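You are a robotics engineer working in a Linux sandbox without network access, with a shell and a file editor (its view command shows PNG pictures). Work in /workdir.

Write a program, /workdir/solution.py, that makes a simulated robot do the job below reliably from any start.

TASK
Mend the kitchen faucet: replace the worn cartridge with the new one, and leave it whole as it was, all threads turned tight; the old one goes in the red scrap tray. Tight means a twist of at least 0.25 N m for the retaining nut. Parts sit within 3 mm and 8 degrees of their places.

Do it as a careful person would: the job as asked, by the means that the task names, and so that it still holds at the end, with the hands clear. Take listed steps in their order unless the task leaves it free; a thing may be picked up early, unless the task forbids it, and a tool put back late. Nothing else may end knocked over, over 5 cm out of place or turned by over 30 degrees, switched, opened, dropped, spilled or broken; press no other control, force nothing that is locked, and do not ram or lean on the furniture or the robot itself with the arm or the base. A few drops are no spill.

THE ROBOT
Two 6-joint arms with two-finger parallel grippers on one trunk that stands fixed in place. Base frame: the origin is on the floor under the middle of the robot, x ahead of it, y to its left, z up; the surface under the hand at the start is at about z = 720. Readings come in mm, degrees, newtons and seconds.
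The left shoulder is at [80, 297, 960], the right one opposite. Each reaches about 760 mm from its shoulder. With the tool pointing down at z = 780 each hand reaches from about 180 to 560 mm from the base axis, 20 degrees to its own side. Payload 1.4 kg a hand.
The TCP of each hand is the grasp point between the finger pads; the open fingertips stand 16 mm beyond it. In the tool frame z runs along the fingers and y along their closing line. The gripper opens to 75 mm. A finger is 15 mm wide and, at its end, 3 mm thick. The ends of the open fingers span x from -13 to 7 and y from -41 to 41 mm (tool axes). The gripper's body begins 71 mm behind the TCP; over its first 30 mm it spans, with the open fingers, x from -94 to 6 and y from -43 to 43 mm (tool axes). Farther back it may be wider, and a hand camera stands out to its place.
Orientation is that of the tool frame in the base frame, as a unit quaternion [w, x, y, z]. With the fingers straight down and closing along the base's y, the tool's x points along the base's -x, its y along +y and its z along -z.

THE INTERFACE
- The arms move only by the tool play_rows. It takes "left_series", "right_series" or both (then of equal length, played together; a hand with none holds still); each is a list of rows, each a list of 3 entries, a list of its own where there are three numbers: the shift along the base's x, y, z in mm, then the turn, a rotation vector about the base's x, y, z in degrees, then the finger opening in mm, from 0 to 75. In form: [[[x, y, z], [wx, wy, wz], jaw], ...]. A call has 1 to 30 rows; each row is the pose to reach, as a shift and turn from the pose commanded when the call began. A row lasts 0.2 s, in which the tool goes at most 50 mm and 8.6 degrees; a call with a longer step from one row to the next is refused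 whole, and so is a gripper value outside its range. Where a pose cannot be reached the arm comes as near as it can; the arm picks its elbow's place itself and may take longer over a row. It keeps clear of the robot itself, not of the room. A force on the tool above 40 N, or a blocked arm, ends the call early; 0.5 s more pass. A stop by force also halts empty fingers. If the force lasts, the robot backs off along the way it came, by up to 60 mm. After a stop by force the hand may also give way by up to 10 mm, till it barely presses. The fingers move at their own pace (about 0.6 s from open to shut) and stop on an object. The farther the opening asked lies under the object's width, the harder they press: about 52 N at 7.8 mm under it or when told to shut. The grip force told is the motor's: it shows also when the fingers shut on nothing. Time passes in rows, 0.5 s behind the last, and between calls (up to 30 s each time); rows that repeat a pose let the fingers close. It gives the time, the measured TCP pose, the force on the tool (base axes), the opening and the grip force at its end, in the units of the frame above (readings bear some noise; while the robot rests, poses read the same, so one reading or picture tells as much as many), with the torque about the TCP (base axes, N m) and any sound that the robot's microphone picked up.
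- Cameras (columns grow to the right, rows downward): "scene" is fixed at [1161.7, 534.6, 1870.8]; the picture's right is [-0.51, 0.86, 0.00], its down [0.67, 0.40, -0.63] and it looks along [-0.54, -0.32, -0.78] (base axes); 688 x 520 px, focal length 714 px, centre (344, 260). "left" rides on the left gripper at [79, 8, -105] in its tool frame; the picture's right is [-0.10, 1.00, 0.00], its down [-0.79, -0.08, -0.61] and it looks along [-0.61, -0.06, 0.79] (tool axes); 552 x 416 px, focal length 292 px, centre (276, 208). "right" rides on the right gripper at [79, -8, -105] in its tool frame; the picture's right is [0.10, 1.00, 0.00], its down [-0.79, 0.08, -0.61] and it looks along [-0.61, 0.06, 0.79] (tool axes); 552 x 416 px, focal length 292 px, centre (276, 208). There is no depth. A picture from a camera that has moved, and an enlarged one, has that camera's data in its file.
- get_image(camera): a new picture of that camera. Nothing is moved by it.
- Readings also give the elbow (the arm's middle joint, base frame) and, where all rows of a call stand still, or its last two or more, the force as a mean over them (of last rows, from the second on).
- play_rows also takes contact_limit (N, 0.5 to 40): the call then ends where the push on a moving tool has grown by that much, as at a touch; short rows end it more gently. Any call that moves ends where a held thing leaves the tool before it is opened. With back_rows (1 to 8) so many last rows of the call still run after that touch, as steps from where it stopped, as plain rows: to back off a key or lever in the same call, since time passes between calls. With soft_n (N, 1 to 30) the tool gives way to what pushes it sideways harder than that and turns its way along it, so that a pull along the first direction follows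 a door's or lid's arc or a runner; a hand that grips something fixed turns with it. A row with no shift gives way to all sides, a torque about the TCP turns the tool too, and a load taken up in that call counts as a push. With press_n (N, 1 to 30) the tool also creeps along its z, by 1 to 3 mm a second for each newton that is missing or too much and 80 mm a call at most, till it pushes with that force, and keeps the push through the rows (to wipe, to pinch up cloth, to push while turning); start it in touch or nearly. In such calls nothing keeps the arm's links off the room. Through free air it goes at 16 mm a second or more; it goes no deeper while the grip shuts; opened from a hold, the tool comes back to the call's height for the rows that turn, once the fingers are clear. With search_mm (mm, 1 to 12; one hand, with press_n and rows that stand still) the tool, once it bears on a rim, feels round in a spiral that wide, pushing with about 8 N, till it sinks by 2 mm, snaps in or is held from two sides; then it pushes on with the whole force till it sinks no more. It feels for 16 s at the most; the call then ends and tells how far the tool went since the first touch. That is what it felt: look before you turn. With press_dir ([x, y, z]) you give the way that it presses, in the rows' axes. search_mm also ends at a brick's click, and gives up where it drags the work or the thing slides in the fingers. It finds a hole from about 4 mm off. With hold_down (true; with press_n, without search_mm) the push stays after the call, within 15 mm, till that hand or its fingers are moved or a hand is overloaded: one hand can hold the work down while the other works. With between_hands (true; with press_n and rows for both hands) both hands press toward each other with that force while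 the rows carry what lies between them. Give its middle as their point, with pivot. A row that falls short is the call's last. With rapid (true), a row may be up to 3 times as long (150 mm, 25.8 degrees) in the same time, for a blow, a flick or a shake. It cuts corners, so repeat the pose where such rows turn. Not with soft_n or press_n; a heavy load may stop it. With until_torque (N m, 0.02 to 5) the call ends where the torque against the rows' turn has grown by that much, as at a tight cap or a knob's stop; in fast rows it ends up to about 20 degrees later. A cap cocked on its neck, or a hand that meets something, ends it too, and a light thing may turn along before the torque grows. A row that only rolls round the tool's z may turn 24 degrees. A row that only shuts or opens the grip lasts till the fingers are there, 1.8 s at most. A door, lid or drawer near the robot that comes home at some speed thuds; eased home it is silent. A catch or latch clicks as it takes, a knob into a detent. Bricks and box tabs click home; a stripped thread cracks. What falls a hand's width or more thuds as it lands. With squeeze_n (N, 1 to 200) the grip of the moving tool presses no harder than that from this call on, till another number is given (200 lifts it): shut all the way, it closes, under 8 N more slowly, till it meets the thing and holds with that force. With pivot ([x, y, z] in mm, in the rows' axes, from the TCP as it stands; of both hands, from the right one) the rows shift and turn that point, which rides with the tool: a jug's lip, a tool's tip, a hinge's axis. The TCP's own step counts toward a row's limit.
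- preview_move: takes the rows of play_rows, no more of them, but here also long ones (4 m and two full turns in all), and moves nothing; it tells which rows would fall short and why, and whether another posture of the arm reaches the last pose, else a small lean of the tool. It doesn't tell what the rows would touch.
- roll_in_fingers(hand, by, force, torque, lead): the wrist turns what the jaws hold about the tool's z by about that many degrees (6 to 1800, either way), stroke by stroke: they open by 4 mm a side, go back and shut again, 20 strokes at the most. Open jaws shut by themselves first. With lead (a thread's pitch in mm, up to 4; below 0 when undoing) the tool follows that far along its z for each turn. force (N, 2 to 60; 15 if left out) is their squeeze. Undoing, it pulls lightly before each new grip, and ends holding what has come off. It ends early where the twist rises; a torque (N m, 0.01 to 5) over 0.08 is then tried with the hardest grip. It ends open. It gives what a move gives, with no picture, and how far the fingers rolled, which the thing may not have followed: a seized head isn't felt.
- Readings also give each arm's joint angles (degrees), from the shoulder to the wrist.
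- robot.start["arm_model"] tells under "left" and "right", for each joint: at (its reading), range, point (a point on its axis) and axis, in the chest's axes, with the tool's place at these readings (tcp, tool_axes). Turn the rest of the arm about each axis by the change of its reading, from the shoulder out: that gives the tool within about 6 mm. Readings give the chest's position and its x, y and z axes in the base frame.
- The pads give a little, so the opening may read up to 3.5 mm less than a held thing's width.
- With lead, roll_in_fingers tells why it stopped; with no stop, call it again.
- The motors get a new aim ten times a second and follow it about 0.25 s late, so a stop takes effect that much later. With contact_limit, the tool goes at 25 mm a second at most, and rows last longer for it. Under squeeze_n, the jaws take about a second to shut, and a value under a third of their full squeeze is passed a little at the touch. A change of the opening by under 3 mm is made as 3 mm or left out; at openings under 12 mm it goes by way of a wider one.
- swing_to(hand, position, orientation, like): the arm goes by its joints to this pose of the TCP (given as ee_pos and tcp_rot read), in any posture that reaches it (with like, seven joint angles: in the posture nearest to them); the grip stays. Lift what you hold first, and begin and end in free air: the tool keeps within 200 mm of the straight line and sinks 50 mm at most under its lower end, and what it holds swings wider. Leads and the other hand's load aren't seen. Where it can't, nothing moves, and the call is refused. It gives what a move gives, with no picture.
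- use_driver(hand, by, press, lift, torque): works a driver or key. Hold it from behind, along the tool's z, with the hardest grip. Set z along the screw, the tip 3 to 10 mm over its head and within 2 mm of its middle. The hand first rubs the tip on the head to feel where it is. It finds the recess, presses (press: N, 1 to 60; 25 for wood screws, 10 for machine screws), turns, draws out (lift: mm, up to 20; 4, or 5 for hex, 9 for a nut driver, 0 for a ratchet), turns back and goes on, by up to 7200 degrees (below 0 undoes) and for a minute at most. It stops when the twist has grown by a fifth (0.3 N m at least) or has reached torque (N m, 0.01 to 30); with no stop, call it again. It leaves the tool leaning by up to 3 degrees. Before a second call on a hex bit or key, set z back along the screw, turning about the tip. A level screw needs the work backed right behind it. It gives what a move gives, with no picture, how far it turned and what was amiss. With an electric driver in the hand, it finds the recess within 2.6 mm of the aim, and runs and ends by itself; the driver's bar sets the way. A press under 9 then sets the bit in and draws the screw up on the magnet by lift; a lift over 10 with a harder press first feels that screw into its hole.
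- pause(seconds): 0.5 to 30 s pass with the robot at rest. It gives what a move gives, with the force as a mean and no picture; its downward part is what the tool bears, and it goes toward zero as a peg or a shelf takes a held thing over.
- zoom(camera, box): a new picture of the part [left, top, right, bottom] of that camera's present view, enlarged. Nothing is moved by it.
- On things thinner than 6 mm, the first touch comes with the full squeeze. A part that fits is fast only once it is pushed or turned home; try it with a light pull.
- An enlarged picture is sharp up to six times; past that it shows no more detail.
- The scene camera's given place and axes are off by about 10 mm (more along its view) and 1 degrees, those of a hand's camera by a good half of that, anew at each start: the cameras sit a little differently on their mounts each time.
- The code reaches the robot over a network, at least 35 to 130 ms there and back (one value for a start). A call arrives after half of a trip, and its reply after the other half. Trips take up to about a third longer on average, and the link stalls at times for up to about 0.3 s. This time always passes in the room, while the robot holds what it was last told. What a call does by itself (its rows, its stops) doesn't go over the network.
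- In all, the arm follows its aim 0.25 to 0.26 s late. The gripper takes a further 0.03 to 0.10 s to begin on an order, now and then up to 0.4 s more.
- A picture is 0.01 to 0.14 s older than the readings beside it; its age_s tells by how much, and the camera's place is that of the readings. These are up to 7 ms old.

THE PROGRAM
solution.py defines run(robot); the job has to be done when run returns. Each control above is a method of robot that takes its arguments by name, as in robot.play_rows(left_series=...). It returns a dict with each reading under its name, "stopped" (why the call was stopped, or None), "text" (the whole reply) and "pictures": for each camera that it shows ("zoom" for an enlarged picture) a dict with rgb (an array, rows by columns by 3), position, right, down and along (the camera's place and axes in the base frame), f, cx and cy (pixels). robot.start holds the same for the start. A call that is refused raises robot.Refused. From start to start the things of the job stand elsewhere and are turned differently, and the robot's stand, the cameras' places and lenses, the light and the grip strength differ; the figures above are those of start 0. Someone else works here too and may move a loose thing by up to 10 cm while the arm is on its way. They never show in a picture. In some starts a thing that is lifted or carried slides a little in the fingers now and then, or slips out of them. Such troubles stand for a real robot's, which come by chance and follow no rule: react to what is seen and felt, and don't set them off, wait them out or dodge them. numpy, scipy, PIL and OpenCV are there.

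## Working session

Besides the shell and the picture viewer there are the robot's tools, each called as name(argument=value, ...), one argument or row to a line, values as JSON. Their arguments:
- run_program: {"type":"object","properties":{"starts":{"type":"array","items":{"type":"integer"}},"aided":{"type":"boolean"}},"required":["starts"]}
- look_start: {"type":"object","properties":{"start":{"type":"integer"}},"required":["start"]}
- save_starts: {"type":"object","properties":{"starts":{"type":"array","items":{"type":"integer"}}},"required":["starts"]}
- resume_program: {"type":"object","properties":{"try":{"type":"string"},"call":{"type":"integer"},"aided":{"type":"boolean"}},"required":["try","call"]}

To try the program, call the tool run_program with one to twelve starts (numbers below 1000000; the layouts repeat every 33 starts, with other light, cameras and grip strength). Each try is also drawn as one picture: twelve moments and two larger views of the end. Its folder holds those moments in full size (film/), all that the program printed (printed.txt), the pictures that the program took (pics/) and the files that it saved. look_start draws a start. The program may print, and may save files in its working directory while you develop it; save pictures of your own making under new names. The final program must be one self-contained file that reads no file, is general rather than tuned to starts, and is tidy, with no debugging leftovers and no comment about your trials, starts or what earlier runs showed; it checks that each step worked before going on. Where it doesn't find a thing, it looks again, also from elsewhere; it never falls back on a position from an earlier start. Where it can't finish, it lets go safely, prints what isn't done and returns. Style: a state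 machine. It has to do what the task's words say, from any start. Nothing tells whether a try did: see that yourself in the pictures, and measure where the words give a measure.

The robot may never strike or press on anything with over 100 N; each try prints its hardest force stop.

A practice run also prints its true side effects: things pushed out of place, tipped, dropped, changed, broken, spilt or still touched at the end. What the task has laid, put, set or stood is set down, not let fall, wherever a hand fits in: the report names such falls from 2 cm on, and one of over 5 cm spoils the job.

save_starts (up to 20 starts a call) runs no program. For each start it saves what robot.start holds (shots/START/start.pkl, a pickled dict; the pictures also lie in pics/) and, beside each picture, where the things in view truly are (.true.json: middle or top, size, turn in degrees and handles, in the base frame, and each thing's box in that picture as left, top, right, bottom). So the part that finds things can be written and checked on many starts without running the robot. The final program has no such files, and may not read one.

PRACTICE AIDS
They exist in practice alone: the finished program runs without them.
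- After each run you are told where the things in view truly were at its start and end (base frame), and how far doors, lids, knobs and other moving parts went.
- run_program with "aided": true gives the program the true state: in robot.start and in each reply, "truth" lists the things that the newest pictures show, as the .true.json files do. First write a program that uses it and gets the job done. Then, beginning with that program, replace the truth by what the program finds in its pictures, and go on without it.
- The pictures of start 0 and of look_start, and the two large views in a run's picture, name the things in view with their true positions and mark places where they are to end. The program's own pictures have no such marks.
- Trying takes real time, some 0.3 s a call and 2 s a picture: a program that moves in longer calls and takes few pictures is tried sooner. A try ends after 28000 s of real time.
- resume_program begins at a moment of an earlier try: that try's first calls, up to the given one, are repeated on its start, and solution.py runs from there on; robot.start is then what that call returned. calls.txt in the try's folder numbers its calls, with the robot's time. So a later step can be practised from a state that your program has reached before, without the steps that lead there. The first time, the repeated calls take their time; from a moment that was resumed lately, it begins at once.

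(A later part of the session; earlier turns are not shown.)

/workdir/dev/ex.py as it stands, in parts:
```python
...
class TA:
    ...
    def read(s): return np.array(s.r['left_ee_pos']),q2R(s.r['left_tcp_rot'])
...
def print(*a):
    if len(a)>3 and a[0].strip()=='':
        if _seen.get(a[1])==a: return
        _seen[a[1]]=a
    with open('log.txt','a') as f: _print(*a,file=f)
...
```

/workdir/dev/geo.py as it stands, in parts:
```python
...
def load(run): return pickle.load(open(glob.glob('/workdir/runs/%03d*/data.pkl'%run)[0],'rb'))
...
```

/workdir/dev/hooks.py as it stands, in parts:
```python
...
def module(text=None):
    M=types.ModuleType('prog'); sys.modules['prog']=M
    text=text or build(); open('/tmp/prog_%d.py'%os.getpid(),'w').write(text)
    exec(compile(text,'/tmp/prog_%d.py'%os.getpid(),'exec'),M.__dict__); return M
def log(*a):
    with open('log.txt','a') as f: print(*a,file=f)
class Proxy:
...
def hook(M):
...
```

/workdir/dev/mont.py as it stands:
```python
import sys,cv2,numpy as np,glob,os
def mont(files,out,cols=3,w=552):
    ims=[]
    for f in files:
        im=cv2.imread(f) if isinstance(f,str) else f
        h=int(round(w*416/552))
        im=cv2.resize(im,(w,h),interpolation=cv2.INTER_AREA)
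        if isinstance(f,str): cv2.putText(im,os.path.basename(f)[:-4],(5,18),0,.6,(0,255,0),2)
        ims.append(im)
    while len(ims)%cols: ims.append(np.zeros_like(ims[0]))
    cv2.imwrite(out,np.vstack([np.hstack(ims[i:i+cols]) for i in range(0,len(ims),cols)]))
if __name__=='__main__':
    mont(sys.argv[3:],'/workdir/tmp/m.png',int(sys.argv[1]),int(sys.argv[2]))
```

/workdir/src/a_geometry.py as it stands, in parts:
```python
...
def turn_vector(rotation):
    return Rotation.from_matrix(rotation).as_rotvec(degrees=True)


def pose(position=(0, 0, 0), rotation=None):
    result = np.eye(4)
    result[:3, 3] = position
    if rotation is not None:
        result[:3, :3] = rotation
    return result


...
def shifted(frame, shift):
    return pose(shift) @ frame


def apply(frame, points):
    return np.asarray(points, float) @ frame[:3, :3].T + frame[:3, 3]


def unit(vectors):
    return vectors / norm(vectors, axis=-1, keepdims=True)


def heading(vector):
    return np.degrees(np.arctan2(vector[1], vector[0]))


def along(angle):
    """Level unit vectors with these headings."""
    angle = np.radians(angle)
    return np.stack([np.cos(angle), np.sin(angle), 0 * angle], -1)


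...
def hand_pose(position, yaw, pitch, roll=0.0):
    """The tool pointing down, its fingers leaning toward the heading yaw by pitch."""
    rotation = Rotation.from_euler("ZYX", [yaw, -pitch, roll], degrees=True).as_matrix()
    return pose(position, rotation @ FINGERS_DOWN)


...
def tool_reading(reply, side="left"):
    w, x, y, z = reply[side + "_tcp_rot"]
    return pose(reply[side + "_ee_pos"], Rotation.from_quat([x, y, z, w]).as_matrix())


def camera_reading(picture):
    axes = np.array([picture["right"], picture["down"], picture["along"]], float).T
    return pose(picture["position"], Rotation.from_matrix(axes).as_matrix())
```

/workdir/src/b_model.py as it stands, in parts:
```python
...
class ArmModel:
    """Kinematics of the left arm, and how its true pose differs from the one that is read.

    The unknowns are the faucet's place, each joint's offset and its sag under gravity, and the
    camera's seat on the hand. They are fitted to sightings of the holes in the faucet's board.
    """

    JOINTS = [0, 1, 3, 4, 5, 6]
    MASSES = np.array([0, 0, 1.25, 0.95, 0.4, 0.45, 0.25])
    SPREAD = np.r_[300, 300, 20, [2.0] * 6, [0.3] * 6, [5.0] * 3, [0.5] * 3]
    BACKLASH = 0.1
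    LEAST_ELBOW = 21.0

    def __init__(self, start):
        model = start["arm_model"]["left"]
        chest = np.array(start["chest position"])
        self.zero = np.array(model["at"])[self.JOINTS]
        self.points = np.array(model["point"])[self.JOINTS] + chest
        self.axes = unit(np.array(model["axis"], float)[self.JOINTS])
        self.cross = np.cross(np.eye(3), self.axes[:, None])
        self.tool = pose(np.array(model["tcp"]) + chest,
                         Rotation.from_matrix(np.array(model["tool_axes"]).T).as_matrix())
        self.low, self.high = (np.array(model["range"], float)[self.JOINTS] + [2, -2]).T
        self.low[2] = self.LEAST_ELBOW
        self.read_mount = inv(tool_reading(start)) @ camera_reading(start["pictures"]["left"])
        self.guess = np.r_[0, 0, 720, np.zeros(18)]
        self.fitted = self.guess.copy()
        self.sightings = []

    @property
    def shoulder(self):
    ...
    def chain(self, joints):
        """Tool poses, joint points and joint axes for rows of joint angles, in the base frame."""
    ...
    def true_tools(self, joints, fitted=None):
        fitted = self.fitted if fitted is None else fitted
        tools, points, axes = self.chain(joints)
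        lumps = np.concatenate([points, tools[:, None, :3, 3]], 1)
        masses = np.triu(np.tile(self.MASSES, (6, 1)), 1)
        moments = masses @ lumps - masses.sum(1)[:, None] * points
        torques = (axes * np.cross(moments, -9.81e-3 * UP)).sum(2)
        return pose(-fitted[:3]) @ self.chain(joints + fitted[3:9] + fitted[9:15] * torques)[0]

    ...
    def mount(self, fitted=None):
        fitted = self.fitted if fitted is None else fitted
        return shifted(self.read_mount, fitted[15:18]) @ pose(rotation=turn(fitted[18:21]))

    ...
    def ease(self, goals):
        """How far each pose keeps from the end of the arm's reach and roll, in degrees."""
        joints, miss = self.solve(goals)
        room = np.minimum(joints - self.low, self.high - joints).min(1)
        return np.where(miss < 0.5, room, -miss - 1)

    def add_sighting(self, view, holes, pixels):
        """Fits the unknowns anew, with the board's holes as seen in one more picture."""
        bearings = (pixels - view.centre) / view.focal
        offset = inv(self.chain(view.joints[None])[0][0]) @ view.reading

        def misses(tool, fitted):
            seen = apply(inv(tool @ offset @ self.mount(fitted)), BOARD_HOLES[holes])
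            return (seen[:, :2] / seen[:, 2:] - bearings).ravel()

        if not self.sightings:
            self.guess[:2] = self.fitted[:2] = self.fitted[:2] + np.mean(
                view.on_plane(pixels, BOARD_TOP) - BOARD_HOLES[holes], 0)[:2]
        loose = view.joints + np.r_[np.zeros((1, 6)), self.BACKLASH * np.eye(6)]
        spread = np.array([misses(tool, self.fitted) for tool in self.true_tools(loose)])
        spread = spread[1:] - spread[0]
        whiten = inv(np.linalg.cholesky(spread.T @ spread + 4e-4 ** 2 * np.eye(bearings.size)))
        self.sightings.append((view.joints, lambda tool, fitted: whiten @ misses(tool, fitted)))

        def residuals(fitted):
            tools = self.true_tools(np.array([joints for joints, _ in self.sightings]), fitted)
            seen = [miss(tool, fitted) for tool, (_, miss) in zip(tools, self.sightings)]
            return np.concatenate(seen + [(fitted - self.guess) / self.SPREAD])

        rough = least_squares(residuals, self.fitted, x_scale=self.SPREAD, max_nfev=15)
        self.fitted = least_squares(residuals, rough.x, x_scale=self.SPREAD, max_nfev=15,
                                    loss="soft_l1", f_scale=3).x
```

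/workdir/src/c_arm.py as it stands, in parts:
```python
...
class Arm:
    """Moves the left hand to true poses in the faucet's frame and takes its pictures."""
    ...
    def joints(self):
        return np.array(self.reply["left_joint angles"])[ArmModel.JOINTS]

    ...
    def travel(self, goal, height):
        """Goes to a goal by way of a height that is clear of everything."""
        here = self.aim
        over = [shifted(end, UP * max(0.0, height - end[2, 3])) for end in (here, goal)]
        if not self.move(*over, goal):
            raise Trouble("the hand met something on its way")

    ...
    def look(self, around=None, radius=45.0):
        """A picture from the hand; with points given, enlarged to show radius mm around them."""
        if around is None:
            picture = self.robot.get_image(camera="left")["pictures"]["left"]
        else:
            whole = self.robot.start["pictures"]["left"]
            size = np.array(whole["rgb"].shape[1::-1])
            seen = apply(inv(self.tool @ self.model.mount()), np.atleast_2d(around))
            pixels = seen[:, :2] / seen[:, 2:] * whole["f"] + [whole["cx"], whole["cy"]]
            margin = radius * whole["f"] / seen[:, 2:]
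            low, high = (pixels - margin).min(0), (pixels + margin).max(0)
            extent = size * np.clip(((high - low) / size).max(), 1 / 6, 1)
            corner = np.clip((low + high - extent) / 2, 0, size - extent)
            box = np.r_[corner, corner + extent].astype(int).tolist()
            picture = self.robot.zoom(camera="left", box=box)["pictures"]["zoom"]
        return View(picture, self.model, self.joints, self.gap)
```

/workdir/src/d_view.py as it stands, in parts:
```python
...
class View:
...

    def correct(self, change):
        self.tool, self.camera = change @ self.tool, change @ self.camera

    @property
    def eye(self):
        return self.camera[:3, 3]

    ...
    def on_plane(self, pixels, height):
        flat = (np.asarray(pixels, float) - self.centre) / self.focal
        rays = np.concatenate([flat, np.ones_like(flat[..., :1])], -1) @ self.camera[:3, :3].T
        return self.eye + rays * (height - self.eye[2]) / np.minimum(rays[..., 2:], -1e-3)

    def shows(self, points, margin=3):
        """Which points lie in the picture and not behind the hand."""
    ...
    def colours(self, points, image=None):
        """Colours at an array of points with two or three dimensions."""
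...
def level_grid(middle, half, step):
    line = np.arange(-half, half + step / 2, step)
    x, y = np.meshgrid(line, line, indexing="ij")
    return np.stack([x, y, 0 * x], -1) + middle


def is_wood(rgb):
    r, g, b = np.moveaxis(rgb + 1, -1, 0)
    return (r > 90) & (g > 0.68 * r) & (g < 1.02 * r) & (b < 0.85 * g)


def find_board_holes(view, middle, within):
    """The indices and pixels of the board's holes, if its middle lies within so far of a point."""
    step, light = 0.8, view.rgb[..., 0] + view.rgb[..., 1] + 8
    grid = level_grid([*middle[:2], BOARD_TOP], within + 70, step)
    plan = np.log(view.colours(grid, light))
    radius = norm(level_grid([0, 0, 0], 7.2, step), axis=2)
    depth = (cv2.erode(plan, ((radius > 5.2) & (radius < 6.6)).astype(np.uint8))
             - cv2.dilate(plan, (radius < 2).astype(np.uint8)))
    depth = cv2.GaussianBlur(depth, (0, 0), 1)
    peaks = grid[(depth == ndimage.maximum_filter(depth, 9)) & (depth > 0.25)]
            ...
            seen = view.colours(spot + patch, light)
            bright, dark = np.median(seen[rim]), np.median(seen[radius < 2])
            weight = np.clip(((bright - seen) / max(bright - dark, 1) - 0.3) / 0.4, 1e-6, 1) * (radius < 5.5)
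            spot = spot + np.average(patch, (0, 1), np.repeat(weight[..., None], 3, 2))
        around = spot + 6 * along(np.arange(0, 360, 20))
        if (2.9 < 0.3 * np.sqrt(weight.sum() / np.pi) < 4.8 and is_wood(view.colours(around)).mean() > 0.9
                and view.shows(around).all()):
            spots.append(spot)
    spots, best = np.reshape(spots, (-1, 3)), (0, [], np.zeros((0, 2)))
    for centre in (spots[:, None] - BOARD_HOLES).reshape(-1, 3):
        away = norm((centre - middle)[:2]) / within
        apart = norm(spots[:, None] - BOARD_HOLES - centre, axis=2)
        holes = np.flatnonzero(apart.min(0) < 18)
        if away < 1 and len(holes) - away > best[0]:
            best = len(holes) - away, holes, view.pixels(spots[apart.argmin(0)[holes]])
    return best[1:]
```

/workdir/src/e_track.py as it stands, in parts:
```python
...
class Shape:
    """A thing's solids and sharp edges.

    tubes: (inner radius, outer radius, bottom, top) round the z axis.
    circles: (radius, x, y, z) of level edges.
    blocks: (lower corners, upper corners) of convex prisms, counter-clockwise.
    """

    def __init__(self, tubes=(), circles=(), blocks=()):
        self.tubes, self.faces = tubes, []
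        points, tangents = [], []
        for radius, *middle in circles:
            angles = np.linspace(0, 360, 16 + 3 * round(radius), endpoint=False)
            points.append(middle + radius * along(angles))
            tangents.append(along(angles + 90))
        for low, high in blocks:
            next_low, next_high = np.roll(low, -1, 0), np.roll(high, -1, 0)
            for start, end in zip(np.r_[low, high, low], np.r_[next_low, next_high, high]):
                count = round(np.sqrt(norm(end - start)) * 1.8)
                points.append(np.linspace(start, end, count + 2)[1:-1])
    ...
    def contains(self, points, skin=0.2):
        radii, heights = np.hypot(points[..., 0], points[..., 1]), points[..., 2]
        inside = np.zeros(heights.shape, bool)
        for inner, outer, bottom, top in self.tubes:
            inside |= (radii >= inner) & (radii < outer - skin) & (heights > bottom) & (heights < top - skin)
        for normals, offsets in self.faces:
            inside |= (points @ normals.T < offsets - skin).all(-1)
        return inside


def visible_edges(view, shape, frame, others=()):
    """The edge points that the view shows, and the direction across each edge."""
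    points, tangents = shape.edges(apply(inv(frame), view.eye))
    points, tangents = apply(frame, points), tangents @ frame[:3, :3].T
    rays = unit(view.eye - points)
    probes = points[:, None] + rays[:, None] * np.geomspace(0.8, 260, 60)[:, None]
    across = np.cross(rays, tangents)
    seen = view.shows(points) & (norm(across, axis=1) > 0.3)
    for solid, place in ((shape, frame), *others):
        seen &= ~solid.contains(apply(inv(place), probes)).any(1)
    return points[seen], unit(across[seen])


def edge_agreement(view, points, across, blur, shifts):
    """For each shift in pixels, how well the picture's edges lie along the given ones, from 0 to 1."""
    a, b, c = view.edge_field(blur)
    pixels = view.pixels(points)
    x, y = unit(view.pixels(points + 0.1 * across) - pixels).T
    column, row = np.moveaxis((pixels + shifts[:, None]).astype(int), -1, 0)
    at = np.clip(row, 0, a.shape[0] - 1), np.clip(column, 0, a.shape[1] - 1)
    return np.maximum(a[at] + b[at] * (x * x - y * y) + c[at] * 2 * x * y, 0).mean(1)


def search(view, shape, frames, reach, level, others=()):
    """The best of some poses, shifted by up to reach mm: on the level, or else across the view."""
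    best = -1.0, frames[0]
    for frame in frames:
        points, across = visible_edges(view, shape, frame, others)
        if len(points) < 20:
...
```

View /workdir/tmp/m.png

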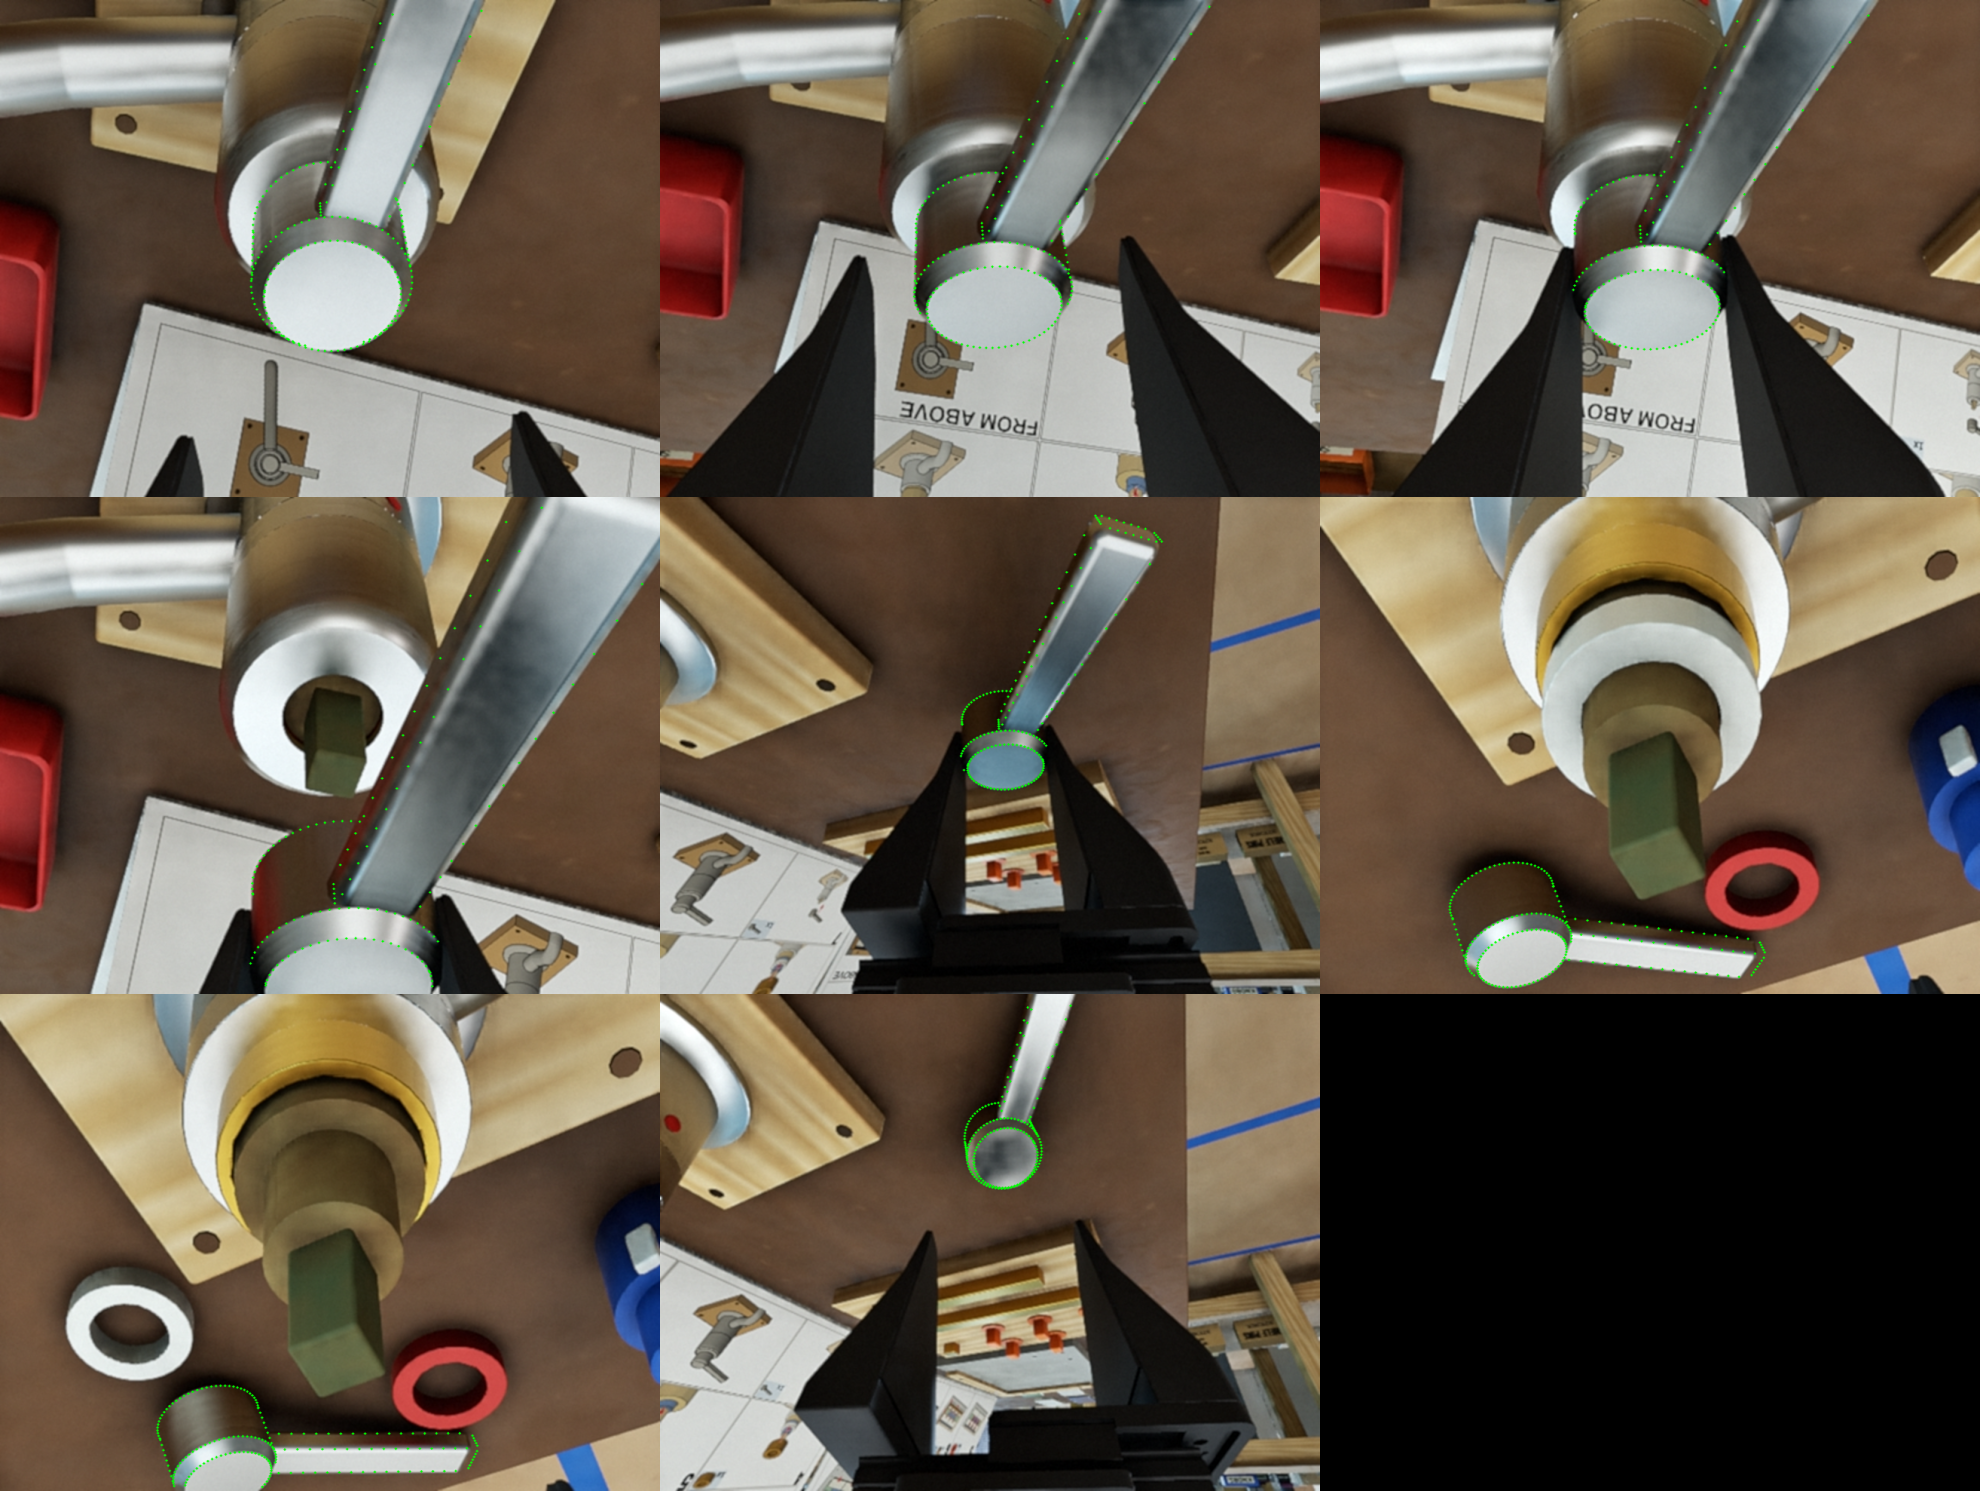

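```bash
cd /workdir; python3 - <<'E'
import re
p='src/b_model.py'; s=open(p).read()
s=s.replace('''    camera's seat on the hand. They are fitted to sightings of the holes in the faucet's board.
''','''    camera's seat on the hand. They are fitted to sightings of known points of the faucet.
''')
s=s.replace('''        self.read_mount = inv(tool_reading(start)) @ camera_reading(start["pictures"]["left"])
''','''        self.picture = start["pictures"]["left"]
        self.read_mount = inv(tool_reading(start)) @ camera_reading(self.picture)
''')
s=s.replace('''        self.sightings = []

''','''        self.local = np.eye(4)

''',1)
s=s.replace("return pose(-fitted[:3]) @ self.chain(","return self.local @ pose(-fitted[:3]) @ self.chain(")
i=s.index('    def add_sighting')
s=s[:i]+'''    def misses(self, view, points, pixels, joints, fitted):
        """For rows of joint angles, how far the points would be seen from their pixels, in radians."""
        offset = inv(self.chain(view.joints[None])[0][0]) @ view.reading
        cameras = self.true_tools(joints, fitted) @ offset @ self.mount(fitted)
        seen = (points - cameras[:, None, :3, 3]) @ cameras[:, :3, :3]
        return (seen[..., :2] / seen[..., 2:] - (pixels - view.centre) / view.focal).reshape(len(joints), -1)

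    def fit(self, sightings):
        """Fits the unknowns to sightings, each a view, known points, and their pixels in the view."""
        whiteners = []
        for view, points, pixels in sightings:
            loose = view.joints + np.r_[np.zeros((1, 6)), self.BACKLASH * np.eye(6)]
            spread = self.misses(view, points, pixels, loose, self.fitted)
            spread = spread[1:] - spread[0]
            whiteners.append(inv(np.linalg.cholesky(spread.T @ spread + 4e-4 ** 2 * np.eye(pixels.size))))

        def residuals(fitted):
            seen = [whiten @ self.misses(*sighting, sighting[0].joints[None], fitted)[0]
                    for whiten, sighting in zip(whiteners, sightings)]
            return np.concatenate(seen + [(fitted - self.guess) / self.SPREAD])

        rough = least_squares(residuals, self.fitted, x_scale=self.SPREAD, max_nfev=10)
        self.fitted = least_squares(residuals, rough.x, x_scale=self.SPREAD, max_nfev=10,
                                    loss="soft_l1", f_scale=3).x


'''
open(p,'w').write(s)
p='src/c_arm.py'; s=open(p).read()
s=s.replace('whole = self.robot.start["pictures"]["left"]','whole = self.model.picture')
open(p,'w').write(s)
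p='src/d_view.py'; s=open(p).read()
s=s.replace('''    def correct(self, change):
        self.tool, self.camera = change @ self.tool, change @ self.camera

''','')
s=s.replace('''    """The indices and pixels of the board's holes, if its middle lies within so far of a point."""''','''    """Places and pixels of the board's holes, if its middle lies within so far of a point."""''')
i=s.index('    spots, best = np.reshape')
s=s[:i]+'''    spots, best = np.reshape(spots, (-1, 3)), (0, BOARD_HOLES[:0], np.zeros((0, 2)))
    board = level_grid([0, 0, BOARD_TOP], 54, 6).reshape(-1, 3)
    board = board[(norm(board[:, :2], axis=1) > 44) & (abs(board[:, 1]) < 50)]
    for centre in (spots[:, None] - BOARD_HOLES).reshape(-1, 3):
        away = norm((centre - middle)[:2]) / within
        apart = norm(spots[:, None] - BOARD_HOLES - centre, axis=2)
        holes = np.flatnonzero(apart.min(0) < 18)
        wood = is_wood(view.colours(centre + board))[view.shows(centre + board)]
        score = len(holes) - away + 2 * wood.sum() / len(board)
        if away < 1 and wood.sum() > 0.35 * len(wood) and score > best[0]:
            best = score, BOARD_HOLES[holes], view.pixels(spots[apart.argmin(0)[holes]])
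    return best[1:]


'''
open(p,'w').write(s)
p='src/e_track.py'; s=open(p).read()
s=s.replace('''    blocks: (lower corners, upper corners) of convex prisms, counter-clockwise.
    """

    def __init__(self, tubes=(), circles=(), blocks=()):
        self.tubes, self.faces = tubes, []
''','''    blocks: (lower corners, upper corners) of convex prisms, counter-clockwise.
    balls: (x, y, z, radius) of rounded solids, which show no edges but hide what lies behind them.
    """

    def __init__(self, tubes=(), circles=(), blocks=(), balls=()):
        self.tubes, self.balls, self.faces = tubes, balls, []
''')
s=s.replace('''            inside |= (points @ normals.T < offsets - skin).all(-1)
        return inside

''','''            inside |= (points @ normals.T < offsets - skin).all(-1)
        for *middle, radius in self.balls:
            inside |= ((points - middle) ** 2).sum(-1) < radius ** 2
        return inside


class Group:
    """Several shapes, each with its pose, that act as one."""

    def __init__(self, members):
        self.members = members

    def edges(self, eye):
        found = [(shape.edges(apply(inv(frame), eye)), frame) for shape, frame in self.members]
        return (np.concatenate([apply(frame, points) for (points, _), frame in found]),
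                np.concatenate([tangents @ frame[:3, :3].T for (_, tangents), frame in found]))

    def contains(self, points):
        return np.any([shape.contains(apply(inv(frame), points)) for shape, frame in self.members], 0)


def prism(sides, half_width, bottom, top):
    corners = half_width / np.cos(np.pi / sides) * along((np.arange(sides) + 0.5) * 360 / sides)
    return corners + bottom * UP, corners + top * UP


def bar(start, end, half_width, bottom, top, rise=0.0):
    corners = np.array([[start, -half_width, 0], [end, -half_width, rise],
                        [end, half_width, rise], [start, half_width, 0]])
    return corners + bottom * UP, corners + top * UP

''')
open(p,'w').write(s)
E
cat > src/f_parts.py <<'E'
# ---------------------------------------------------------------- the faucet and its parts

SPOUT = np.array([[-30, 0, 50, 12]])
BODY = Shape(tubes=[(0, 27.9, 24, 74), (18, 20.8, 74, 88)],
             circles=[(3.73, *hole) for hole in BOARD_HOLES]
             + [(38.1, 0, 0, 19), (27.7, 0, 0, 73.9), (20.7, 0, 0, 74), (20.8, 0, 0, 88), (18, 0, 0, 88)],
             blocks=[bar(-69.5, 69.5, 59.5, 0, 17.9)], balls=SPOUT)
LEVER = Shape(tubes=[(0, 17.95, 0, 22), (0, 15, 22, 26)],
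              circles=[(18, 0, 0, 0), (18, 0, 0, 21.8), (15.1, 0, 0, 26)],
              blocks=[bar(16, 89.6, 6.8, 14.2, 21.1, rise=12.5)])
DOME = Shape(tubes=[(25.5, 28, 0, 40), (12.5, 24, 40, 45), (12.5, 26, 38, 42)],
             circles=[(27.8, 0, 0, 0), (24.1, 0, 0, 45), (12.3, 0, 0, 45)])
E
cat > solution.py <<'E'
exec(open('/workdir/dev/hooks.py').read())
M=module(); hook(M); globals().update({k:v for k,v in vars(M).items() if not k.startswith('__')})
def run(robot):
    robot=Proxy(robot)
    here=tool_reading(robot.start,'right'); goal=hand_pose([240,-400,1020],-35,15)
    sh=goal[:3,3]-here[:3,3]; tw=turn_vector(goal[:3,:3]@here[:3,:3].T); n=int(max(norm(sh)/35,norm(tw)/7))+1
    r=robot.play_rows(right_series=[[(sh*i/n).tolist(),(tw*i/n).tolist(),75] for i in range(1,n+1)]); log(r['text'])
    a=Arm(robot); m=a.model; a.reply=r
    for x,y in ((400,150),(400,0),(400,300)):
        a.travel(hand_pose([x,y,250],-10,4),250); v=a.look()
        h,u=find_board_holes(v,np.array([x+80,y,0]),220); log('holes',h.ravel())
        if len(h)>=2: break
    m.fitted[:2]=m.guess[:2]=(v.on_plane(u,18)-h).mean(0)[:2]
    S=[(v,h,u)]; m.fit(S); log(m.fitted)
    b=heading(-m.shoulder)
    for yaw,pitch,dist,side in ((0,20,320,0),(-35,45,380,-60),(-70,15,240,0),(-105,-10,240,0),(-35,-15,240,-80),(70,0,240,-80),(105,-10,240,0),(70,40,240,60),(25,50,340,0)):
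        for back in np.arange(0,150,10):
            T=hand_pose([0,0,0],b+yaw,pitch); C=T@m.mount()
            ray=C[:3,:3]@unit(np.array([0,-.2,1]))
            p=np.array([0,0,50])-ray*dist-C[:3,3]+along(b+yaw+90)*side-along(b)*back
            p[2]=max(p[2],195); T=shifted(T,p)
            if m.ease([T])[0]>6: break
        a.travel(T,195); v=a.look(np.r_[BOARD_HOLES,[[0,0,130]]],radius=20+60/len(S))
        h,u=find_board_holes(v,np.zeros(3),45); log('holes',len(h),'back',back,'pre',norm(v.on_plane(u,18)-h,axis=1))
        if len(h)>1: S.append((v,h,u)); t=time.time(); m.fit(S); log(m.fitted,time.time()-t)
    pickle.dump((m,S),open('fitted.pkl','wb'))
    sc=robot.start['pictures']['scene']
    out=[]
    for yaw in (-60,30):
        a.travel(hand_pose([-60,100,200],yaw,20),200)
        s=apply(inv(camera_reading(sc)),tool_reading(a.reply)[:3,3]+[0,0,80]); u=s[:2]/s[2]*sc['f']+[sc['cx'],sc['cy']]
        z=robot.zoom(camera='scene',box=[int(u[0]-130),int(u[1]-100),int(u[0]+130),int(u[1]+100)])['pictures']['zoom']; out.append((z,a.reply))
    pickle.dump(out,open('hand.pkl','wb'))
E
python3 - <<'E'
exec(open('/workdir/dev/hooks.py').read())
import json
M=module()
for k in range(20):
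    T={}
    for c in('scene','left','right'):
        for t in json.load(open(f'/workdir/shots/{k}/pics/000_{c}.true.json'))['things']: T[t['name']]=t
    F=np.array(T['dome cover']['centre'][:2]); g=lambda n:(np.array(T[n]['centre'][:2])-F,T[n]['yaw']) if n in T else None
    sc=pickle.load(open(f'/workdir/shots/{k}/start.pkl','rb'))
    print(k,F,g('new cartridge'),g('scrap tray'),g('faucet leaflet'),sc['left_ee_pos'],np.round(sc['pictures']['scene']['position']))
m=M.ArmModel(sc); print(M.apply(np.linalg.inv(m.tool),m.points))
E
```

```text
0 [480. 120.] (array([-55., 113.]), 15.0) (array([-150., -150.]), 177.0) (array([ 152., -262.]), 173.0) [301.5, 255.7, 978.1] [1162.  535. 1871.]
1 [430. 120.] (array([  -6., -124.]), -120.0) (array([-150., -150.]), 177.0) (array([ 142., -357.]), -174.0) [344.7, 193.7, 978.5] [ 819.  566. 1481.]
2 [530. 170.] (array([ 124., -111.]), -60.0) (array([-150., -150.]), 177.0) (array([  97., -360.]), 176.0) [334.5, 284.6, 978.1] [1196.  249. 1407.]
3 [530. 220.] (array([ 168., -144.]), -36.0) (array([-150., -150.]), 177.0) (array([ 132., -336.]), -178.0) [323.5, 321.2, 1011.0] [1343.  636. 1664.]
4 [430. 120.] (array([  41., -162.]), 8.0) (array([-150., -150.]), 177.0) (array([ 113., -351.]), -176.0) [318.2, 234.2, 978.1] [ 986.  370. 1463.]
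5 [430. 120.] (array([ 82., -91.]), 135.0) (array([-150., -150.]), 177.0) (array([ 166., -395.]), 167.0) [304.7, 253.3, 1018.9] [1118.  437. 1388.]
6 [530. 220.] (array([ 139., -104.]), -84.0) (array([-150., -150.]), 177.0) (array([ 139., -336.]), 175.0) [305.8, 250.3, 1008.0] [1258.  286. 1366.]
7 [530. 170.] (array([ 111., -107.]), -28.0) (array([-150., -150.]), 177.0) (array([  -5., -340.]), 177.0) [354.4, 236.2, 978.3] [ 988.  302. 1512.]
8 [530. 120.] (array([ -39., -155.]), 146.0) (array([-150., -150.]), 177.0) (array([  30., -326.]), -179.0) [343.4, 196.3, 978.3] [ 905.  505. 1484.]
9 [430. 120.] (array([  80., -139.]), -135.0) (array([-150., -150.]), 177.0) (array([ 159., -343.]), -173.0) [328.7, 220.2, 999.7] [-192.  314. 1332.]
10 [430. 120.] (array([ 130., -116.]), -127.0) (array([-150., -150.]), 177.0) (array([ 156., -343.]), -176.0) [292.5, 161.2, 1003.4] [1144.  332. 1332.]
11 [530.  70.] (array([ -24., -151.]), -58.0) (array([-150., -150.]), 177.0) (array([ 163., -355.]), -178.0) [254.0, 469.3, 978.2] [1002.  445. 1632.]
12 [430. 170.] (array([ 170., -170.]), -115.0) (array([-150., -150.]), 177.0) (array([  -8., -348.]), 171.0) [282.7, 274.1, 978.5] [1029.  271. 1400.]
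13 [480.  70.] (array([ 121., -170.]), 16.0) (array([ -19., -137.]), -85.0) (array([  83., -345.]), -177.0) [303.3, 137.7, 1004.6] [1114.  350. 1316.]
14 [430. 120.] (array([ 194., -176.]), -112.0) (array([  31., -145.]), -170.0) (array([ 101., -356.]), 178.0) [234.9, 488.1, 977.0] [1201.  222. 1336.]
15 [480. 120.] (array([ 111., -104.]), 176.0) (array([-150., -150.]), 177.0) (array([  88., -380.]), 179.0) [366.4, 217.0, 978.3] [1353.  578. 1555.]
16 [480. 120.] (array([ 195., -180.]), -159.0) (array([-150., -150.]), 177.0) (array([  98., -359.]), -178.0) [293.0, 159.6, 978.3] [1044.  398. 1442.]
17 [430. 170.] (array([-100.,   98.]), 98.0) (array([-150., -150.]), 177.0) (array([  70., -337.]), -180.0) [283.3, 276.8, 978.2] [ 953.  672. 1882.]
18 [480. 120.] (array([  42., -208.]), 71.0) (array([-150., -150.]), 177.0) (array([  85., -355.]), -178.0) [237.3, 486.4, 977.5] [1154.  480. 1329.]
19 [480. 120.] (array([139., -44.]), 112.0) (array([  47., -158.]), 94.0) (array([ 124., -365.]), -178.0) [292.7, 160.2, 977.9] [1035.  490. 1417.]
[[ 233.17  138.85   58.6 ]
 [ 215.27  129.72   17.73]
 [ 182.03  111.74 -243.51]
 [ -43.88   -0.33 -240.34]
 [ -79.43  -17.59 -166.28]
 [ -43.98    0.03 -131.04]]
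```

run_program(
  starts=[0,2,11,12],
)

```text
start 0: the program ran to its end; ended at 43 s after 25 calls; force stops 0; side effects: none; picture: runs/018_start0/film.png
truly, at the start (base frame, mm): new cartridge middle [425.0, 233.0, 760.0], turned 15.0 degrees; dome cover middle [480.0, 120.0, 817.0], turned 180.0 degrees; lever handle middle [480.0, 156.0, 857.0], turned 180.0 degrees; red scrap tray top [330.0, -30.0, 724.0], turned 177.0 degrees; scrap tray middle [330.0, -30.0, 737.0], turned 177.0 degrees; faucet leaflet middle [632.0, -142.0, 853.0], turned 173.0 degrees
truly, at the end (base frame, mm): new cartridge middle [425.0, 233.0, 760.0], turned 15.0 degrees; dome cover middle [480.0, 120.0, 817.0], turned 180.0 degrees; lever handle middle [480.0, 156.0, 857.0], turned 180.0 degrees; red scrap tray top [330.0, -30.0, 724.0], turned 177.0 degrees; scrap tray middle [330.0, -30.0, 737.0], turned 177.0 degrees; short edge trim middle [707.0, 125.0, 740.0], turned -90.0 degrees; long edge trim middle [759.0, 125.0, 740.0], turned -90.0 degrees; faucet leaflet middle [632.0, -142.0, 853.0], turned 173.0 degrees; tee spacer middle [815.0, 225.0, 745.0], turned 180.0 degrees; tee spacer middle [815.0, 170.0, 745.0], turned 180.0 degrees; tee spacer middle [815.0, 115.0, 745.0], turned 180.0 degrees

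start 2: the program ran to its end; ended at 42 s after 25 calls; force stops 0; side effects: none; picture: runs/018_start2/film.png
truly, at the start (base frame, mm): new cartridge middle [654.0, 59.0, 760.0], turned -60.0 degrees; dome cover middle [530.0, 170.0, 817.0], turned 180.0 degrees; lever handle middle [530.0, 206.0, 857.0], turned 180.0 degrees; red scrap tray top [380.0, 20.0, 724.0], turned 177.0 degrees; scrap tray middle [380.0, 20.0, 737.0], turned 177.0 degrees; faucet leaflet middle [627.0, -190.0, 853.0], turned 176.0 degrees
truly, at the end (base frame, mm): new cartridge middle [654.0, 59.0, 760.0], turned -60.0 degrees; dome cover middle [530.0, 170.0, 817.0], turned 180.0 degrees; lever handle middle [530.0, 206.0, 857.0], turned 180.0 degrees; red scrap tray top [380.0, 20.0, 724.0], turned 177.0 degrees; scrap tray middle [380.0, 20.0, 737.0], turned 177.0 degrees; short edge trim middle [757.0, 175.0, 740.0], turned -90.0 degrees; long edge trim middle [809.0, 175.0, 740.0], turned -90.0 degrees; tee spacer middle [865.0, 165.0, 745.0], turned 180.0 degrees

start 11: the program ran to its end; ended at 41 s after 25 calls; force stops 0; side effects: none; picture: runs/018_start11/film.png
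truly, at the start (base frame, mm): new cartridge middle [506.0, -81.0, 760.0], turned -58.0 degrees; dome cover middle [530.0, 70.0, 817.0], turned 180.0 degrees; lever handle middle [530.0, 106.0, 857.0], turned 180.0 degrees; red scrap tray top [380.0, -80.0, 724.0], turned 177.0 degrees; scrap tray middle [380.0, -80.0, 737.0], turned 177.0 degrees; faucet leaflet middle [693.0, -285.0, 853.0], turned -178.0 degrees
truly, at the end (base frame, mm): new cartridge middle [506.0, -81.0, 760.0], turned -58.0 degrees; dome cover middle [530.0, 70.0, 817.0], turned 180.0 degrees; lever handle middle [530.0, 106.0, 857.0], turned 180.0 degrees; red scrap tray top [380.0, -80.0, 724.0], turned 177.0 degrees; short edge trim middle [757.0, 75.0, 740.0], turned -90.0 degrees; scrap tray middle [380.0, -80.0, 737.0], turned 177.0 degrees; long edge trim middle [809.0, 75.0, 740.0], turned -90.0 degrees; tee spacer middle [865.0, 175.0, 745.0], turned 180.0 degrees

start 12: the program ran to its end; ended at 41 s after 25 calls; force stops 0; side effects: none; picture: runs/018_start12/film.png
truly, at the start (base frame, mm): new cartridge middle [600.0, 0.0, 760.0], turned -115.0 degrees; dome cover middle [430.0, 170.0, 817.0], turned 180.0 degrees; lever handle middle [430.0, 206.0, 857.0], turned 180.0 degrees; red scrap tray top [280.0, 20.0, 724.0], turned 177.0 degrees; scrap tray middle [280.0, 20.0, 737.0], turned 177.0 degrees; faucet leaflet middle [422.0, -178.0, 853.0], turned 171.0 degrees
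truly, at the end (base frame, mm): new cartridge middle [600.0, 0.0, 760.0], turned -115.0 degrees; dome cover middle [430.0, 170.0, 817.0], turned 180.0 degrees; lever handle middle [430.0, 206.0, 857.0], turned 180.0 degrees; red scrap tray top [280.0, 20.0, 724.0], turned 177.0 degrees; scrap tray middle [280.0, 20.0, 737.0], turned 177.0 degrees; faucet leaflet middle [404.0, -216.0, 853.0], turned -179.0 degrees; short edge trim middle [657.0, 175.0, 740.0], turned -90.0 degrees; long edge trim middle [709.0, 175.0, 740.0], turned -90.0 degrees; tee spacer middle [765.0, 165.0, 745.0], turned 180.0 degrees
```

```bash
cd /workdir; for k in 0 2 11 12; do echo == $k; grep -v "^left_\|^right_\|^chest\|^t:" runs/018_start$k/log.txt | grep -v "^#" | cut -c1-200; grep right_ee runs/018_start$k/log.txt; done | head -90; python3 dev/mont.py 4 490 runs/018_start2/pics/0[0-9][1-9]*.png runs/018_start2/pics/0[1-9]0*.png
```

```text
== 0
right joints allow a turn about the tool's z of: [120.0, -140.0]
holes [-58. -48.  18. -58.  48.  18.  58.  48.  18.]
[488.46 126.73 714.22  -0.8    0.2    0.32   0.58   0.18   0.79  -0.     0.04   0.04   0.     0.    -0.    -0.02  -0.    -0.36   0.03   0.04  -0.03]
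holes 2 back 0 pre [5.64 8.14]
[482.19 129.45 718.21  -1.15   0.26   0.79   0.65   0.05   0.43  -0.    -0.09   0.11   0.02  -0.    -0.     3.44   0.02  -0.75   0.14   0.01  -0.02] 0.16102361679077148
holes 2 back 0 pre [16.11 19.9 ]
[478.32 121.15 721.45   0.1    0.85   0.35   0.56   0.48   1.64   0.    -0.1    0.03  -0.01   0.06   0.     7.28  -0.91  -4.84   0.51  -0.13  -0.19] 0.23176860809326172
holes 3 back 0 pre [ 7.35 10.28  8.05]
[475.85 120.13 714.5    0.24   0.07   0.36   0.16   1.05   1.81  -0.     0.01   0.1    0.04   0.01   0.     9.12  -2.83  -1.73   0.71  -0.48  -0.41] 0.27782678604125977
holes 3 back 0 pre [1.4  2.32 1.78]
[475.93 121.05 714.83   0.09  -0.12   0.33   0.29   1.08   1.72   0.     0.03   0.1    0.06   0.03   0.     9.45  -2.59  -1.2    0.63  -0.55  -0.47] 0.3108248710632324
holes 3 back 120 pre [3.62 3.31 4.24]
[473.39 119.75 718.98   0.33  -1.01   0.24   0.61   1.1    2.01   0.     0.08   0.13   0.36  -0.11   0.     8.96  -3.05  -2.5    0.65  -0.47  -0.41] 0.5753436088562012
holes 3 back 60 pre [1.65 1.58 1.84]
[472.82 119.63 718.74   0.4   -0.92   0.36   0.53   1.11   2.07  -0.     0.07   0.11   0.37  -0.11   0.     9.46  -3.3   -2.82   0.59  -0.47  -0.41] 0.6322484016418457
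holes 4 back 0 pre [1.4  1.23 1.38 1.27]
[472.88 119.48 719.37   0.42  -0.83   0.28   0.68   1.18   2.11  -0.     0.07   0.09   0.35  -0.09  -0.     9.72  -3.39  -2.93   0.5   -0.49  -0.42] 0.6431388854980469
holes 2 back 0 pre [2.25 4.24]
[472.58 120.41 720.75   0.27  -0.81   0.48   0.94   1.1    2.     0.     0.06   0.03   0.34  -0.05   0.    10.02  -3.77  -2.92   0.46  -0.43  -0.36] 0.781219482421875
holes 2 back 0 pre [2.08 2.37]
[472.48 119.89 719.52   0.32  -0.67   0.55   0.69   1.09   2.03  -0.     0.06   0.05   0.42  -0.08  -0.    10.17  -3.67  -2.92   0.43  -0.44  -0.36] 0.6660869121551514
right_ee_pos: [239.6, -397.8, 1018.2]
== 2
right joints allow a turn about the tool's z of: [120.0, -130.0]
holes [-58. -48.  18. -58.  48.  18.  58. -48.  18.]
[524.52 168.57 720.49   0.48   0.1    0.09   0.07  -0.67  -0.44   0.     0.02   0.01   0.    -0.     0.     0.     0.     0.03   0.01  -0.05  -0.  ]
holes 2 back 0 pre [1.38 1.12]
[525.92 169.44 719.1    0.04   0.45  -0.04  -0.2   -0.86  -0.92   0.     0.02   0.01   0.01  -0.    -0.     0.93  -0.06  -0.18   0.07  -0.09   0.01] 0.13871073722839355
holes 2 back 0 pre [7.93 8.44]
[528.35 171.05 717.34  -0.37   0.27   0.25  -0.03  -1.02  -1.3   -0.     0.     0.03   0.01  -0.04  -0.    -2.63  -0.41   2.54  -0.14  -0.08   0.05] 0.20318841934204102
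holes 3 back 0 pre [2.05 2.38 1.78]
[530.51 170.55 716.43  -0.28   0.05  -0.04  -0.06  -0.7   -1.24  -0.     0.02   0.06   0.04  -0.05  -0.    -4.51  -0.47   3.88   0.15  -0.27  -0.11] 0.2707862854003906
holes 3 back 0 pre [0.47 1.15 1.  ]
[530.66 170.36 716.87  -0.26  -0.    -0.07  -0.03  -0.71  -1.23  -0.     0.03   0.05   0.06  -0.04  -0.    -4.59  -0.22   3.41   0.14  -0.3   -0.13] 0.29057860374450684
holes 1 back 140 pre [2.94]
holes 3 back 100 pre [2.33 2.3  2.9 ]
[529.94 168.95 716.39  -0.09  -0.06  -0.07  -0.26  -0.66  -1.04  -0.     0.04   0.09   0.08  -0.02  -0.    -4.51  -0.6    3.18   0.08  -0.33  -0.16] 0.39246654510498047
holes 4 back 0 pre [1.32 1.12 1.33 1.35]
[529.95 168.57 715.69  -0.03   0.02  -0.02  -0.37  -0.6   -0.97   0.     0.03   0.09   0.05   0.01  -0.    -4.26  -0.64   3.38   0.02  -0.36  -0.18] 0.35933923721313477
holes 2 back 0 pre [1.92 3.54]
[529.48 170.61 718.17  -0.3   -0.13  -0.04   0.1   -0.67  -1.21   0.     0.03   0.04   0.09   0.07  -0.    -3.96  -0.76   3.43  -0.02  -0.33  -0.14] 0.4209747314453125
holes 3 back 0 pre [4.26 2.54 3.24]
[529.01 172.25 718.8   -0.49  -0.28  -0.1    0.24  -0.69  -1.42   0.     0.03   0.07   0.18   0.09   0.    -3.52  -0.36   4.33  -0.15  -0.37  -0.16] 0.7883267402648926
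right_ee_pos: [238.2, -397.8, 1021.3]
== 11
right joints allow a turn about the tool's z of: [120.0, -130.0]
holes [-58. -48.  18.  58. -48.  18.]
[535.26 173.35 718.8    0.17  -0.17  -0.14  -0.09   0.02  -0.17  -0.    -0.03  -0.02  -0.     0.     0.    -0.     0.    -0.07  -0.01  -0.01   0.01]
holes 2 back 0 pre [4.75 4.63]
[547.53 173.8  726.7   -0.52   0.04  -0.83  -1.21   0.12  -0.6   -0.     0.02  -0.1   -0.    -0.     0.     0.44   0.02   0.46   0.05  -0.02   0.03] 0.13069725036621094
holes 1 back 0 pre [20.39]
holes 2 back 30 pre [5.39 7.03]
[539.5  169.3  720.7   -0.92   0.08  -0.32  -1.21  -1.33  -0.96   0.    -0.02  -0.02   0.01  -0.01  -0.     3.1    1.24  -1.08   0.02  -0.11  -0.03] 0.2040102481842041
holes 2 back 20 pre [0.92 1.7 ]
[540.33 165.16 721.68  -0.75   0.04  -0.52  -1.34  -1.69  -0.71  -0.    -0.    -0.01   0.06  -0.01  -0.     2.49   0.84  -1.31   0.03  -0.03   0.01] 0.28780674934387207
holes 0 back 140 pre []
holes 1 back 120 pre [1.38]
holes 2 back 10 pre [0.27 0.6 ]
[538.79 165.3  722.15  -0.71   0.04  -0.57  -1.18  -1.7   -0.74  -0.     0.02  -0.02   0.06   0.02  -0.     3.4   -0.1   -2.57  -0.12   0.09   0.14] 0.414900541305542
holes 0 back 0 pre []
holes 1 back 0 pre [1.11]
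right_ee_pos: [238.0, -400.6, 1018.5]
== 12
right joints allow a turn about the tool's z of: [120.0, -130.0]
holes [-58.  48.  18.  58.  48.  18.]
[427.27  81.38 716.42  -0.7   -0.22  -0.14   0.02   0.04   0.7    0.    -0.05  -0.02   0.     0.    -0.    -0.02  -0.    -0.22  -0.     0.03  -0.03]
holes 1 back 0 pre [3.32]
holes 0 back 0 pre []
holes 1 back 0 pre [6.28]
holes 2 back 0 pre [5.47 2.5 ]
[441.7   71.85 729.71  -0.92  -0.69  -0.93  -1.09  -0.68   0.84  -0.    -0.04  -0.11  -0.    -0.     0.     2.54  -0.58   0.72   0.1    0.16   0.08] 0.18302583694458008
holes 2 back 130 pre [ 7.64 12.85]
[437.94  68.79 729.41   0.76  -2.33  -1.51  -1.2    0.67   2.42  -0.     0.16   0.04   0.08  -0.01   0.     4.2   -1.51  -0.48  -0.07   0.35   0.14] 0.22449254989624023
holes 2 back 80 pre [0.71 1.26]
[437.39  69.34 730.96   0.77  -2.16  -1.38  -1.29   0.71   2.44   0.     0.09   0.09   0.09  -0.01  -0.     4.37  -1.57  -0.5   -0.12   0.36   0.14] 0.24485468864440918
holes 2 back 0 pre [1.46 1.77]
[437.82  70.35 729.59   0.69  -2.3   -1.07  -1.61   0.78   2.35  -0.     0.11   0.1    0.09  -0.02   0.     4.37  -1.33  -0.63  -0.16   0.35   0.13] 0.29992103576660156
holes 2 back 0 pre [3.39 3.87]
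[438.29  72.43 725.31   0.4   -2.59   0.16  -3.     0.75   2.04  -0.     0.12   0.15   0.03  -0.05  -0.     4.82  -0.84  -1.8   -0.24   0.34   0.13] 0.4118778705596924
holes 2 back 0 pre [5.87 8.51]
[438.8   72.94 715.45   0.23  -1.45   0.33  -4.08   0.68   1.87   0.     0.13   0.2    0.29  -0.07  -0.01   7.86  -0.44  -0.36  -0.79   0.34   0.13] 0.734344482421875
right_ee_pos: [239.4, -400.7, 1018.8][ WARN:0@0.139] global loadsave.cpp:275 findDecoder imread_('runs/018_start2/pics/0[1-9]0*.png'): can't open/read file: check file path/integrity
Traceback (most recent call last):
  File "/workdir/dev/mont.py", line 13, in <module>
    mont(sys.argv[3:],'/workdir/tmp/m.png',int(sys.argv[1]),int(sys.argv[2]))
    ~~~~^^^^^^^^^^^^^^^^^^^^^^^^^^^^^^^^^^^^^^^^^^^^^^^^^^^^^^^^^^^^^^^^^^^^^
  File "/workdir/dev/mont.py", line 7, in mont
    im=cv2.resize(im,(w,h),interpolation=cv2.INTER_AREA)
cv2.error: OpenCV(4.12.0) /io/opencv/modules/imgproc/src/resize.cpp:4208: error: (-215:Assertion failed) !ssize.empty() in function 'resize'
```

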